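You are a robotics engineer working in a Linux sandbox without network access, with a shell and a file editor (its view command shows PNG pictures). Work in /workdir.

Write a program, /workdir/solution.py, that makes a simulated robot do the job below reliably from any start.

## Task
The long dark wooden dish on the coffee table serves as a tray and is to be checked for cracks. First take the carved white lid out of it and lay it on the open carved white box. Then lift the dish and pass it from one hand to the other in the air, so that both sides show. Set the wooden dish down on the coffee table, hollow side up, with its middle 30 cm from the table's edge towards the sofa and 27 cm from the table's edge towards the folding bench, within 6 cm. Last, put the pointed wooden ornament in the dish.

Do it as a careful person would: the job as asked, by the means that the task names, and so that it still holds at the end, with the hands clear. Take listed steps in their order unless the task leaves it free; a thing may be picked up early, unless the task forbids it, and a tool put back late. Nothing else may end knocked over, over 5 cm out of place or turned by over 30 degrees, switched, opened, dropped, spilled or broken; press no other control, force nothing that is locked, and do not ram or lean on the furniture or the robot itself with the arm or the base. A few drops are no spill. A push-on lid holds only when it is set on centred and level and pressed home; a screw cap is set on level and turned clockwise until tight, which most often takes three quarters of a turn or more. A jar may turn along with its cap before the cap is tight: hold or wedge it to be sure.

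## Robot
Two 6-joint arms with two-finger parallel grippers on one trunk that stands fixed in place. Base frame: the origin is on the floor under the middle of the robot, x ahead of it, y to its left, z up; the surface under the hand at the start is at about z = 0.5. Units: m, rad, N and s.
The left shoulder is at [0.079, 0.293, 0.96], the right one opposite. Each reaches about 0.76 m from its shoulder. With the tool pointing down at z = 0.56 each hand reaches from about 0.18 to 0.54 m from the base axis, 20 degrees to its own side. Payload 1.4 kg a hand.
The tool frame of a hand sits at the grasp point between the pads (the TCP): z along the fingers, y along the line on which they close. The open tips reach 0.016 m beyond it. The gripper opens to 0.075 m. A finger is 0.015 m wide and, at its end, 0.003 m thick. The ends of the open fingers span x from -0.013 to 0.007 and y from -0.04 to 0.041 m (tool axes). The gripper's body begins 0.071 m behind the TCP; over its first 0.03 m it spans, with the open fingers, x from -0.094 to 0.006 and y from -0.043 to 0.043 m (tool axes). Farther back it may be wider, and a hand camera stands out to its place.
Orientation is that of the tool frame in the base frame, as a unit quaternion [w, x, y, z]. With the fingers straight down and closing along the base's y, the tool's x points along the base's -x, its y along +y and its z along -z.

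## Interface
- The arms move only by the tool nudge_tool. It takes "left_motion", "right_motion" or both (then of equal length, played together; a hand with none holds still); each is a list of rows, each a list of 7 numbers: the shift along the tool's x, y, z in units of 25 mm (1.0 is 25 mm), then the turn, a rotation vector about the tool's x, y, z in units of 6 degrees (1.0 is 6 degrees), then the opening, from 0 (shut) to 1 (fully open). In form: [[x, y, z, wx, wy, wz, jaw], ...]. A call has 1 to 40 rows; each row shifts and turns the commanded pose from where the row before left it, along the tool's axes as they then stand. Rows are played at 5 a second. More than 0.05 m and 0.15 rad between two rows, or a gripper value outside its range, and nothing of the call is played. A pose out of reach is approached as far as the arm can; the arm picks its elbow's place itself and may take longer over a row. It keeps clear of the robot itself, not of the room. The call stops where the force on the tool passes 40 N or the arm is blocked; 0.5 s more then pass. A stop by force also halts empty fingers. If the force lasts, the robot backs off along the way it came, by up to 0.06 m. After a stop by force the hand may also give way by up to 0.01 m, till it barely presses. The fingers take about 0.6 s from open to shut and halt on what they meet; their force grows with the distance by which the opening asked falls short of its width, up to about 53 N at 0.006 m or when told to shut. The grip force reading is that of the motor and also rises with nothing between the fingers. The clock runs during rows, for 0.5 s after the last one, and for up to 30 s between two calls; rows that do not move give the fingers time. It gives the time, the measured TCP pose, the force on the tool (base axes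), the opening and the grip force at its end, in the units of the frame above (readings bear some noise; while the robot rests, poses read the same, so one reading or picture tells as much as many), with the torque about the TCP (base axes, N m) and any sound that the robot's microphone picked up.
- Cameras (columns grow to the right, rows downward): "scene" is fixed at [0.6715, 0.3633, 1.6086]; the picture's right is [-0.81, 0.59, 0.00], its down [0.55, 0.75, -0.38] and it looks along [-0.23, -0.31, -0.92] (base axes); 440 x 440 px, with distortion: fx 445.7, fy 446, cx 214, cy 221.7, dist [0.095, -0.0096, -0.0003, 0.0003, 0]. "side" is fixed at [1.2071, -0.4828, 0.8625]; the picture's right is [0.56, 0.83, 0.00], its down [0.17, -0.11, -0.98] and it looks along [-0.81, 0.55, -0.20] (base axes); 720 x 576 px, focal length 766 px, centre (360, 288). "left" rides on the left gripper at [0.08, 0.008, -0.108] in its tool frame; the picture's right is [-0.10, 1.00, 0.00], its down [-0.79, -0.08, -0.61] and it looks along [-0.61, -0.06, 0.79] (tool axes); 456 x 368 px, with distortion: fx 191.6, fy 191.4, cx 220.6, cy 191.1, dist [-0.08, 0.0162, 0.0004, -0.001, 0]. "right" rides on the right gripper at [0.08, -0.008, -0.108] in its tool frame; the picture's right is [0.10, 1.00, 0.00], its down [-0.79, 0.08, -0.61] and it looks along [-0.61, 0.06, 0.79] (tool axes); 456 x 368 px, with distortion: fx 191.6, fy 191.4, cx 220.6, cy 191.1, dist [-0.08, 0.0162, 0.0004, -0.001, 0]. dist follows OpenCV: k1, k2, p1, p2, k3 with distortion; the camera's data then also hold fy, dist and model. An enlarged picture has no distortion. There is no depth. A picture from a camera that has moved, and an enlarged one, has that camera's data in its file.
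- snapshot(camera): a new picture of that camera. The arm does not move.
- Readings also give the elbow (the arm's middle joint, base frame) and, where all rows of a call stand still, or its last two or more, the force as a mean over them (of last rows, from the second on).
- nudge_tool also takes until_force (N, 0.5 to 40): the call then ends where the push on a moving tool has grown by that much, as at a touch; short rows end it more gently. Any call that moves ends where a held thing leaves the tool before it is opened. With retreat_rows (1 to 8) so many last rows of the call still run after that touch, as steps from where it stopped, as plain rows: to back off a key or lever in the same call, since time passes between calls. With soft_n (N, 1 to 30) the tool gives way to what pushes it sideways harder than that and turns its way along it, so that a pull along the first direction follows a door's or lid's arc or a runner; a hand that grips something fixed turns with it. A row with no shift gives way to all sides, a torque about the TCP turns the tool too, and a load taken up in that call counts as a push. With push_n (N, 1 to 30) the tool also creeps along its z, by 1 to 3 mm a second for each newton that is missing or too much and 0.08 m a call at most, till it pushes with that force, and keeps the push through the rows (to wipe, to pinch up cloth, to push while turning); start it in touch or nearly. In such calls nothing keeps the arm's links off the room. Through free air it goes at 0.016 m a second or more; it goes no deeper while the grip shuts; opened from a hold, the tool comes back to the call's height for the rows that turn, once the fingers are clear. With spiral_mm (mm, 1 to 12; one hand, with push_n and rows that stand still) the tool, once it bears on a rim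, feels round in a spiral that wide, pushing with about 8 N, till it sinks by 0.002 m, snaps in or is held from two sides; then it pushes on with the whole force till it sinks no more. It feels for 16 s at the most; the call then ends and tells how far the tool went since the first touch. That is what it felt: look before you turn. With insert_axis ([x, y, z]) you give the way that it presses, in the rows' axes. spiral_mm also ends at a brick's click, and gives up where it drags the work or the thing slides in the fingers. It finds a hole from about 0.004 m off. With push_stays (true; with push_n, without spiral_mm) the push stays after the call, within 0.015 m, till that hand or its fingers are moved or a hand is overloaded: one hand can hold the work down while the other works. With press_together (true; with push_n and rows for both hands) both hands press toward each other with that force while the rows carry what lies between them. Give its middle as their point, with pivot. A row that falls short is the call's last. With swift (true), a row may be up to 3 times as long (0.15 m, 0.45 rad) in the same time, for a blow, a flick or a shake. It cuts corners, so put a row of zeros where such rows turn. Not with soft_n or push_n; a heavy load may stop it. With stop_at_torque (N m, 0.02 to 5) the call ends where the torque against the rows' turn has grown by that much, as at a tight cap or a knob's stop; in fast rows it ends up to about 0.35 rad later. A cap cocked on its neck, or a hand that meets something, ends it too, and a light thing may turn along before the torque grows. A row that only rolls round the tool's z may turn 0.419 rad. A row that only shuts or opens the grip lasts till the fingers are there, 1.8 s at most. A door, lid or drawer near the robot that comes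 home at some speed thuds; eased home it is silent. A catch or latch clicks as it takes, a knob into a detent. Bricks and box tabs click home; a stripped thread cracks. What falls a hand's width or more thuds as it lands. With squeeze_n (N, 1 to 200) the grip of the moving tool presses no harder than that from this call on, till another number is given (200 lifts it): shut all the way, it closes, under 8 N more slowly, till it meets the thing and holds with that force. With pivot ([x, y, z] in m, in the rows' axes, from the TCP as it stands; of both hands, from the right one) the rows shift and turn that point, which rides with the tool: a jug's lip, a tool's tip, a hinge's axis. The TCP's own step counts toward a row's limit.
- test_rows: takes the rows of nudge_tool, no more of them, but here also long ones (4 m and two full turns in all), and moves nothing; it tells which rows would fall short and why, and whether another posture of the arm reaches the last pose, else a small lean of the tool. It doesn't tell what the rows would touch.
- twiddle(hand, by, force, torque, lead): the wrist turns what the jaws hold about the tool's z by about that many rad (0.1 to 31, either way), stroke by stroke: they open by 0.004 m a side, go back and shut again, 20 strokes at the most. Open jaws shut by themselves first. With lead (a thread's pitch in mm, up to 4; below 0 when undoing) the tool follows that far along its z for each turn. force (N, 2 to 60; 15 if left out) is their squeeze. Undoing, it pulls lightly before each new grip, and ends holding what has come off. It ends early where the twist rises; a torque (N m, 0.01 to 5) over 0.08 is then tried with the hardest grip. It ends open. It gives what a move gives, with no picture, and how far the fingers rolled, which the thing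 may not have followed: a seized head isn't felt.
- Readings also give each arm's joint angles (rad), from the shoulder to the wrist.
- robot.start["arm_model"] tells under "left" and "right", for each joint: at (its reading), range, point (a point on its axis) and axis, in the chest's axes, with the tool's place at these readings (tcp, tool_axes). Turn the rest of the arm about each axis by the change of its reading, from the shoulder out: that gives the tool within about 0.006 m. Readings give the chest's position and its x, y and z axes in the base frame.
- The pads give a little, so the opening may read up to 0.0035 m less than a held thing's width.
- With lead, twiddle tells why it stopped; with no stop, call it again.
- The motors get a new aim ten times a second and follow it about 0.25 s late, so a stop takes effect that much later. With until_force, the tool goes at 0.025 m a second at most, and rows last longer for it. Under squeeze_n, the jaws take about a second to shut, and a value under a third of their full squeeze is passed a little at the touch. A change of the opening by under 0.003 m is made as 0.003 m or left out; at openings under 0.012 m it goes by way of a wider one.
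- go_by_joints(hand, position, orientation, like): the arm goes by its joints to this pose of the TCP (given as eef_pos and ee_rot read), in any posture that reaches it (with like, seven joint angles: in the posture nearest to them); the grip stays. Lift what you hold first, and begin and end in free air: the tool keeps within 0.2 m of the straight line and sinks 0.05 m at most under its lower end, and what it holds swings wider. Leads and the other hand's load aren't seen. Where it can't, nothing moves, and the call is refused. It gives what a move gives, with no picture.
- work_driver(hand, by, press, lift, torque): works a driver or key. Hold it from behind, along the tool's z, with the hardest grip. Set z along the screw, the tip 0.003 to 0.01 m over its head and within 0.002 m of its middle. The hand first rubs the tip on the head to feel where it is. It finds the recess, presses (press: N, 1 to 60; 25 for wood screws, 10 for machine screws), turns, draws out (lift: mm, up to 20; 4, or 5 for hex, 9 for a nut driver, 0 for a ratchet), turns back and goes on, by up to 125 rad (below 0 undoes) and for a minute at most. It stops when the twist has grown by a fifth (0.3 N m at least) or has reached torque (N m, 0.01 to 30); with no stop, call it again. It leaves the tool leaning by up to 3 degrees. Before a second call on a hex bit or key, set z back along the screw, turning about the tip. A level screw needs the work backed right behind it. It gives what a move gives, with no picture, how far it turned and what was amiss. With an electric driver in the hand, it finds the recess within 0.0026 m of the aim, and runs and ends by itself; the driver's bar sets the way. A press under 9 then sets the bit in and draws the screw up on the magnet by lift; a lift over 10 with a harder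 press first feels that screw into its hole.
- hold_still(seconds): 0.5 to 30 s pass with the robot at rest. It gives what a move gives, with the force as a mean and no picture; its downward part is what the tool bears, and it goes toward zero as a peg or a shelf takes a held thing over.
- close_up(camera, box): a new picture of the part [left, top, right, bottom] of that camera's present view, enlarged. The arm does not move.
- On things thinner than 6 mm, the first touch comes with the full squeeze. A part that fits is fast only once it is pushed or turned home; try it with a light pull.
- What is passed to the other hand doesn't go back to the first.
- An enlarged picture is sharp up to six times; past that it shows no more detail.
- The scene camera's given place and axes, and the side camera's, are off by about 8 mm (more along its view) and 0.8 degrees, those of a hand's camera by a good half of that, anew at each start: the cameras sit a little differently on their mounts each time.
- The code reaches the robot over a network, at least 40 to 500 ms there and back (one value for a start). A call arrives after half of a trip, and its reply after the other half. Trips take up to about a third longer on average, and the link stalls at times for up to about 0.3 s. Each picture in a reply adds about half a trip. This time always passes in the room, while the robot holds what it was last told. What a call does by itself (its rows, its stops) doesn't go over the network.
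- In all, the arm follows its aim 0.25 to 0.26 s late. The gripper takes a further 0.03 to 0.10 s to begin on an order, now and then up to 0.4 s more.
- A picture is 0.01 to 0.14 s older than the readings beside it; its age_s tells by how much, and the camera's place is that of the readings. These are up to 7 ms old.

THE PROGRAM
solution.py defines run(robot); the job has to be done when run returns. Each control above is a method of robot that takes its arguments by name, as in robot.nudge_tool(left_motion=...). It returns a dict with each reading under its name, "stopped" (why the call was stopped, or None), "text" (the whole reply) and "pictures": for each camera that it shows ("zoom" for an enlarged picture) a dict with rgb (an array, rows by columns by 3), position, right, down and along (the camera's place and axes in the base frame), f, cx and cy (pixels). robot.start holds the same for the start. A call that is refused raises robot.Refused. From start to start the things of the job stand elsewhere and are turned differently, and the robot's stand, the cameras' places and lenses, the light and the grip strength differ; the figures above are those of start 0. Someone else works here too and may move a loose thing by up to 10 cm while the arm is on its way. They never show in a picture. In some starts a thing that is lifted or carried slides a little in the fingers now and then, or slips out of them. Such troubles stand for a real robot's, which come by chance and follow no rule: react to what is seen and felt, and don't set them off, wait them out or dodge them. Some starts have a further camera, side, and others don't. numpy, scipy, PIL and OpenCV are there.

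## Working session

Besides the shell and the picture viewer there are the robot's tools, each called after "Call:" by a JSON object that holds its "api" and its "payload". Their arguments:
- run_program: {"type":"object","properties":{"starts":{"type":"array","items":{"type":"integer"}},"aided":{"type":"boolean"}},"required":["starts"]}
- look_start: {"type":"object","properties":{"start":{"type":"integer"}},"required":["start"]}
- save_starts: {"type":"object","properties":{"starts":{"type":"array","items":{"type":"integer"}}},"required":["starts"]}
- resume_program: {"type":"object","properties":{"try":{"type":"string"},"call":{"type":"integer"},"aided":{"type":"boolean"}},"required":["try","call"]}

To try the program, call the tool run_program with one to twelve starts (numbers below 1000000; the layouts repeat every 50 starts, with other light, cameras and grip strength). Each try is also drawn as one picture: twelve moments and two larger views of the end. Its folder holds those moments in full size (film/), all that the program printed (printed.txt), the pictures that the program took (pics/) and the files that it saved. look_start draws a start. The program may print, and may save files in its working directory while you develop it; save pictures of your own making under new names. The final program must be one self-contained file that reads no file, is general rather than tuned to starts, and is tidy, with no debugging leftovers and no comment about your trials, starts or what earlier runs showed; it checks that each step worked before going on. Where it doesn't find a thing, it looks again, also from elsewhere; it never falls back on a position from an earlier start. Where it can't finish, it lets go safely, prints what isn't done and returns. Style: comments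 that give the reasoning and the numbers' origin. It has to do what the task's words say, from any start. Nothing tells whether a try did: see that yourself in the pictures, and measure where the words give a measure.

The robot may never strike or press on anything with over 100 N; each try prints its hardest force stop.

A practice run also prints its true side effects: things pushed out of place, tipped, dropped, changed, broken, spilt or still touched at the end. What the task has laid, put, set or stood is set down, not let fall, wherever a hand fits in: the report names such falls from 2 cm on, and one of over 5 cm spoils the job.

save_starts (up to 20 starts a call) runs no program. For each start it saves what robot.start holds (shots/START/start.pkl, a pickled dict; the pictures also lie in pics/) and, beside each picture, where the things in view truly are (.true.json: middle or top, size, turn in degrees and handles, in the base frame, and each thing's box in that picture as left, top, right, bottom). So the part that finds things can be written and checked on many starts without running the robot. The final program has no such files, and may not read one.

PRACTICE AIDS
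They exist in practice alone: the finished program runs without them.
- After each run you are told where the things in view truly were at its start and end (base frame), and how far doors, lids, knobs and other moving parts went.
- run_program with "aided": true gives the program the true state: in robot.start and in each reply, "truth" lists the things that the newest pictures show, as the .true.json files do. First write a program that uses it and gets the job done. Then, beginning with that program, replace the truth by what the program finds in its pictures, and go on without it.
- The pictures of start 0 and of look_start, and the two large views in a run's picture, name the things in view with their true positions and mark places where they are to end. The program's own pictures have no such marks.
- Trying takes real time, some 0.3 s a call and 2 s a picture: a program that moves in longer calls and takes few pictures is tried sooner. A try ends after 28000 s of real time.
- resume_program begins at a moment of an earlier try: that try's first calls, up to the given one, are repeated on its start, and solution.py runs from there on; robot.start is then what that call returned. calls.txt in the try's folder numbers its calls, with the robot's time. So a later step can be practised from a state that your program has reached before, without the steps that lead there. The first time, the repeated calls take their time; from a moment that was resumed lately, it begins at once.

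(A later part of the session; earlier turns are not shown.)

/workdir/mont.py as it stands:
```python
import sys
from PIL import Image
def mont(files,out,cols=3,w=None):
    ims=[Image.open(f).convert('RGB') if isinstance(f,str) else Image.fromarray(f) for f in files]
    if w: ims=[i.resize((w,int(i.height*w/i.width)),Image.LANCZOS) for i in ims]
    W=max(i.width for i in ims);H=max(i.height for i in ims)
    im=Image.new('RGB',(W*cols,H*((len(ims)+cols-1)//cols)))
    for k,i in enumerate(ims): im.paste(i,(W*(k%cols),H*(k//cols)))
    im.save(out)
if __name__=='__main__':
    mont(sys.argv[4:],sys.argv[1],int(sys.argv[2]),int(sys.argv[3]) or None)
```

View /workdir/runs/054_start48/film.png

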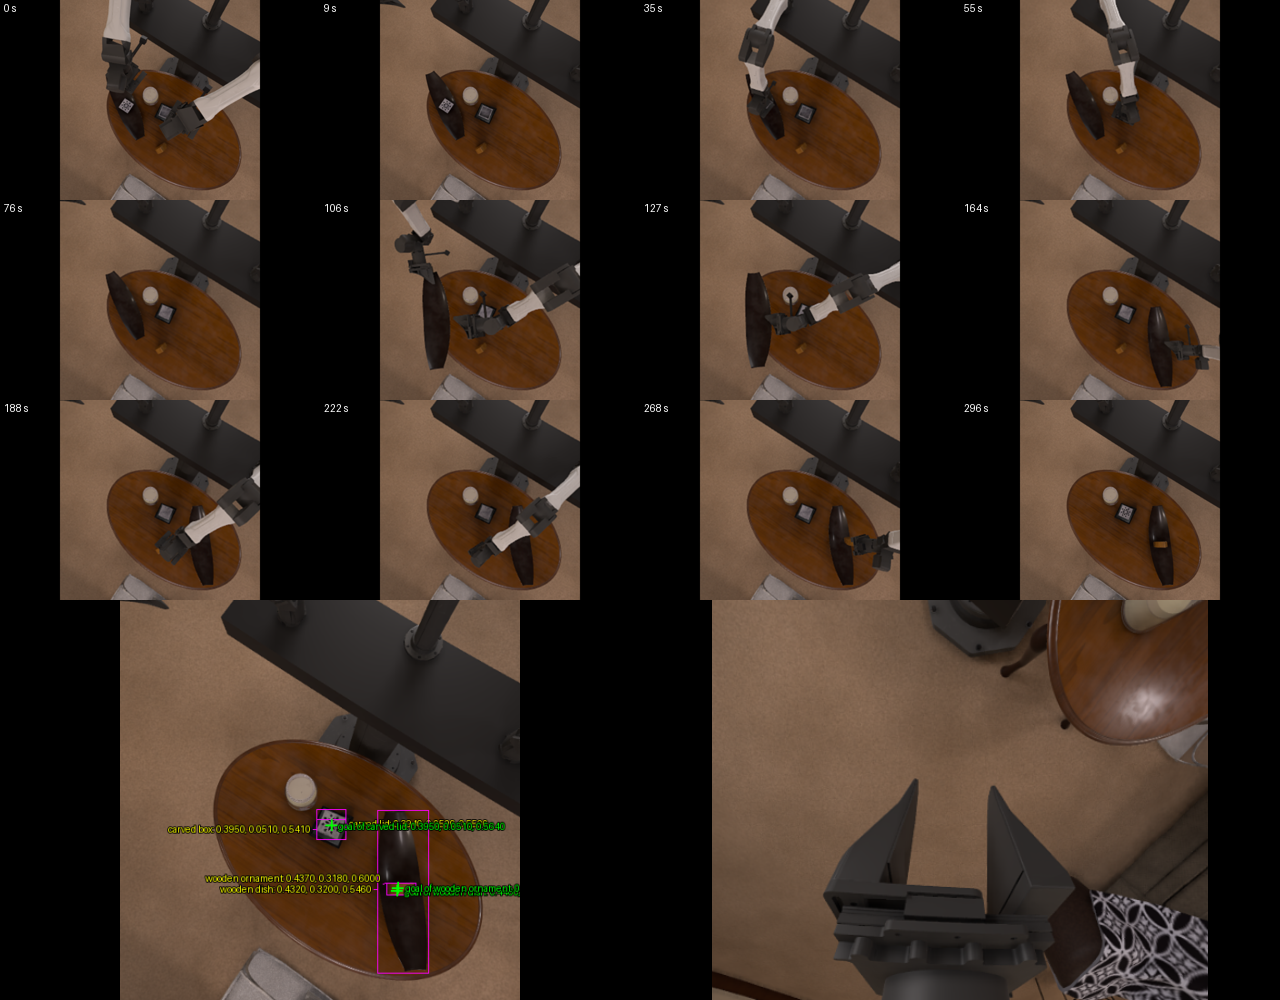

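View /workdir/runs/054_start44/film.png

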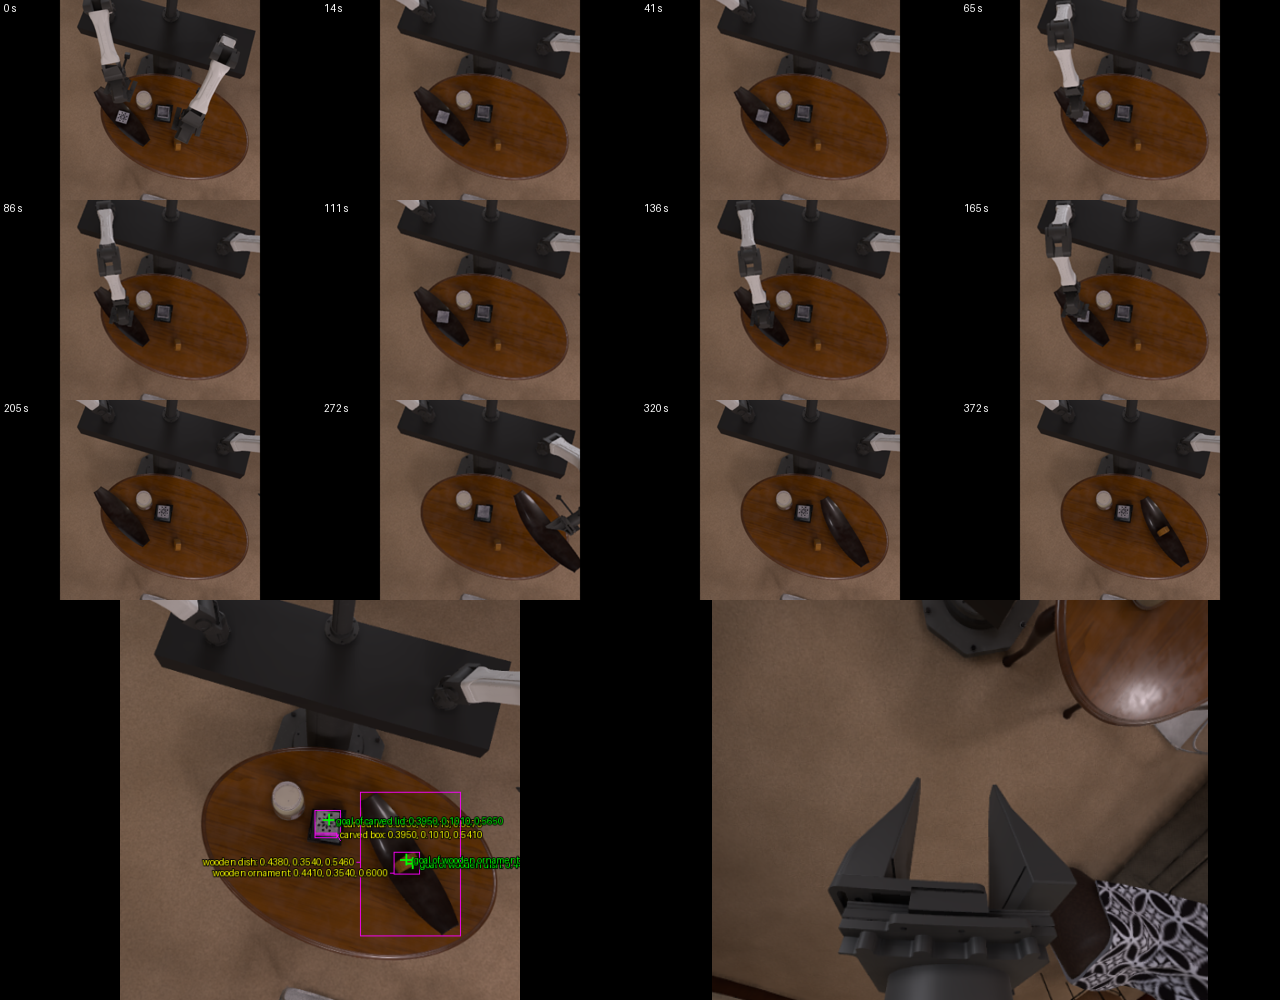

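View /workdir/runs/054_start47/film.png

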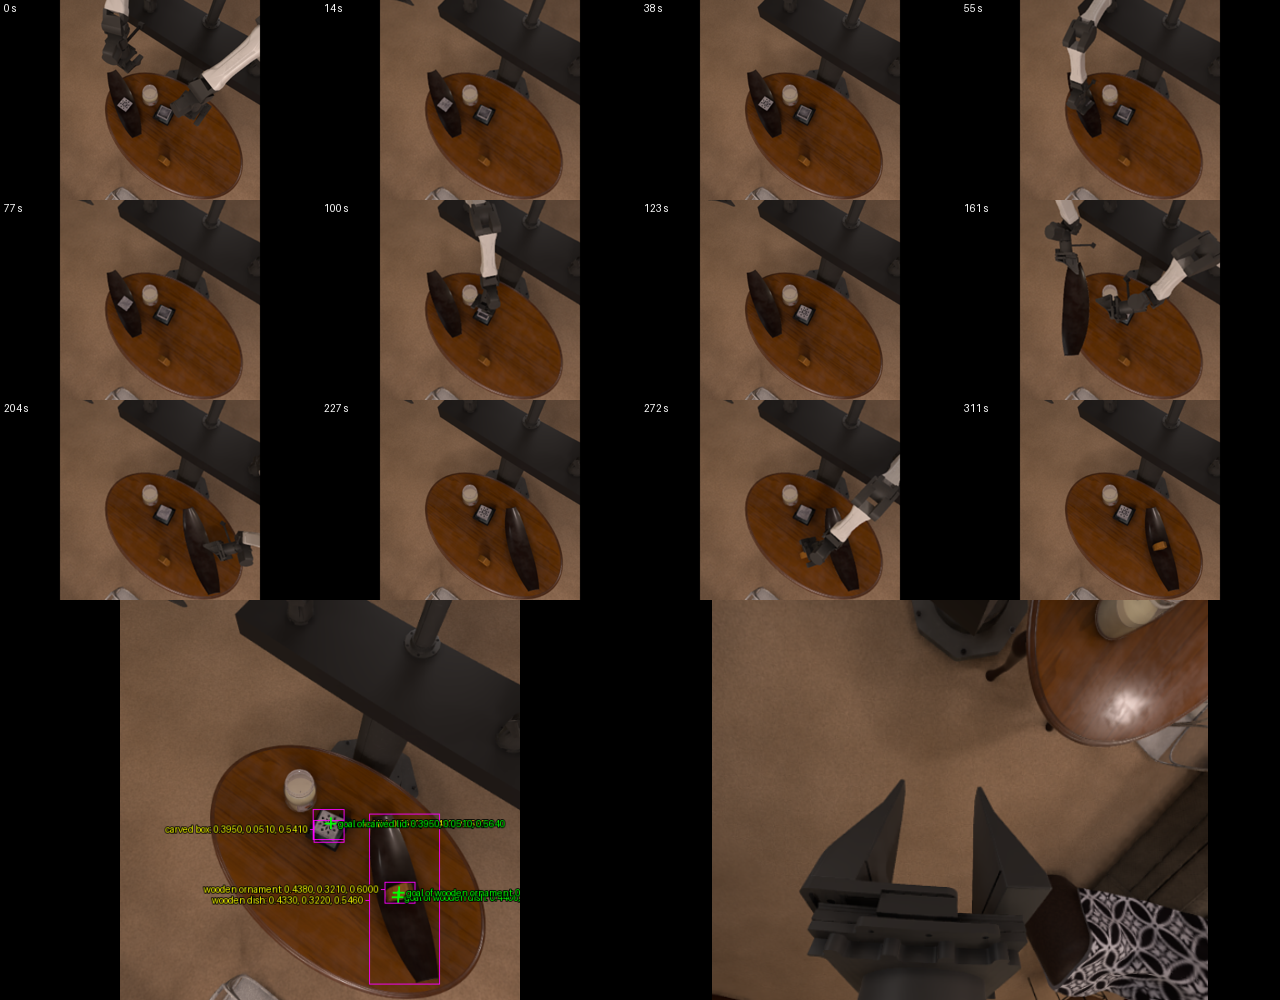

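```bash
cd /workdir && python mont.py v/m.png 8 200 $(for s in 40 41 42 43 45 46 49; do ls runs/054_start$s/film/*.png | sed -n '5,12p'; done)
```

```text
(no output)
```

View /workdir/v/m.png

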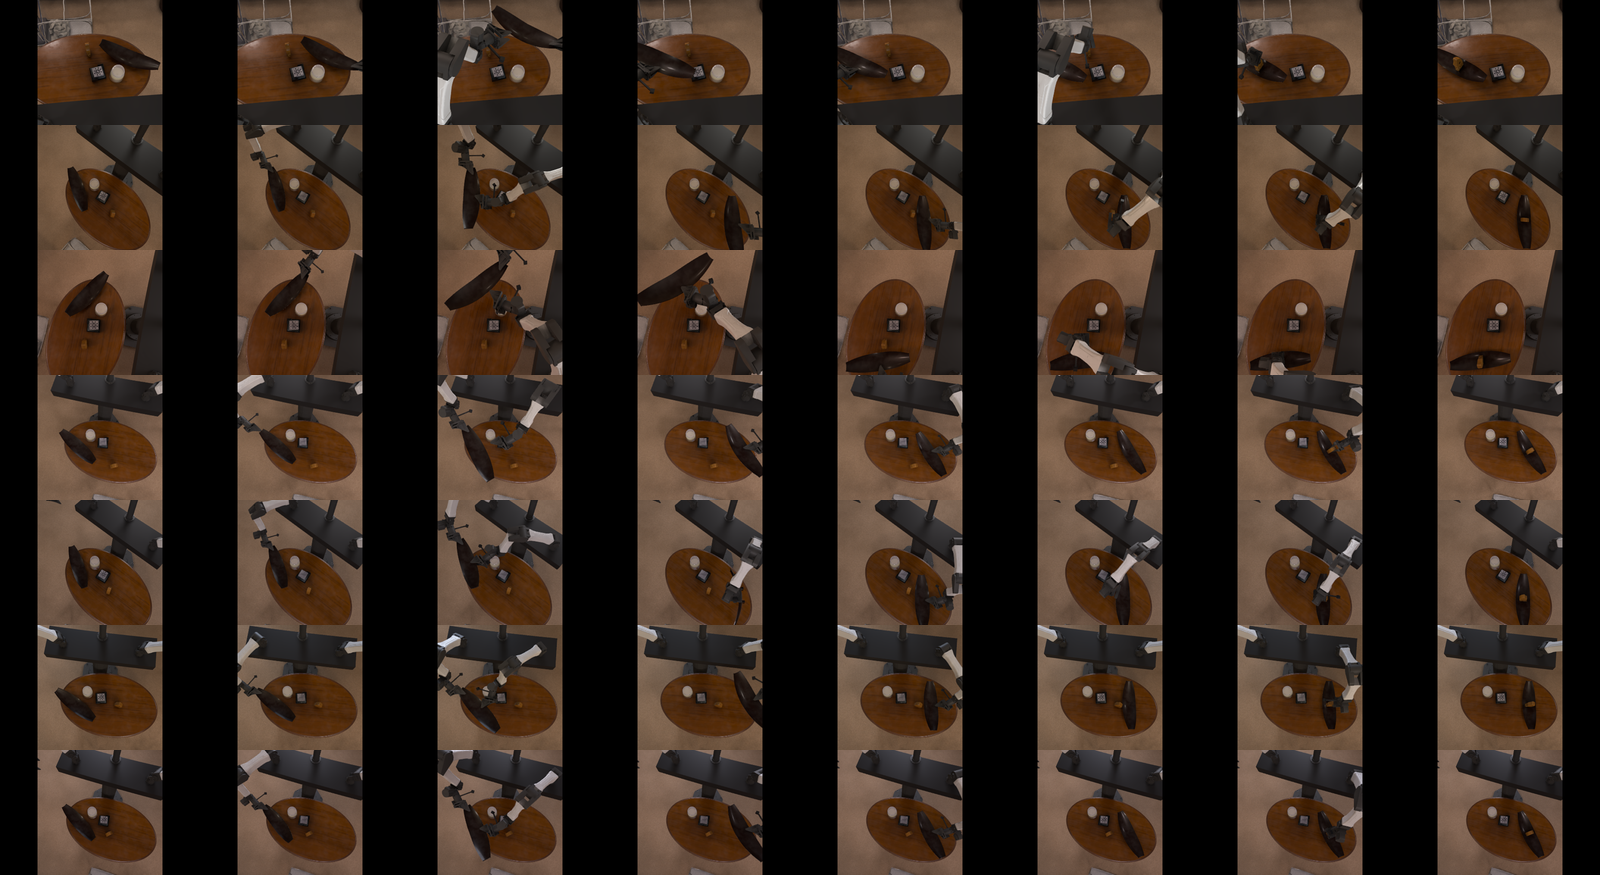

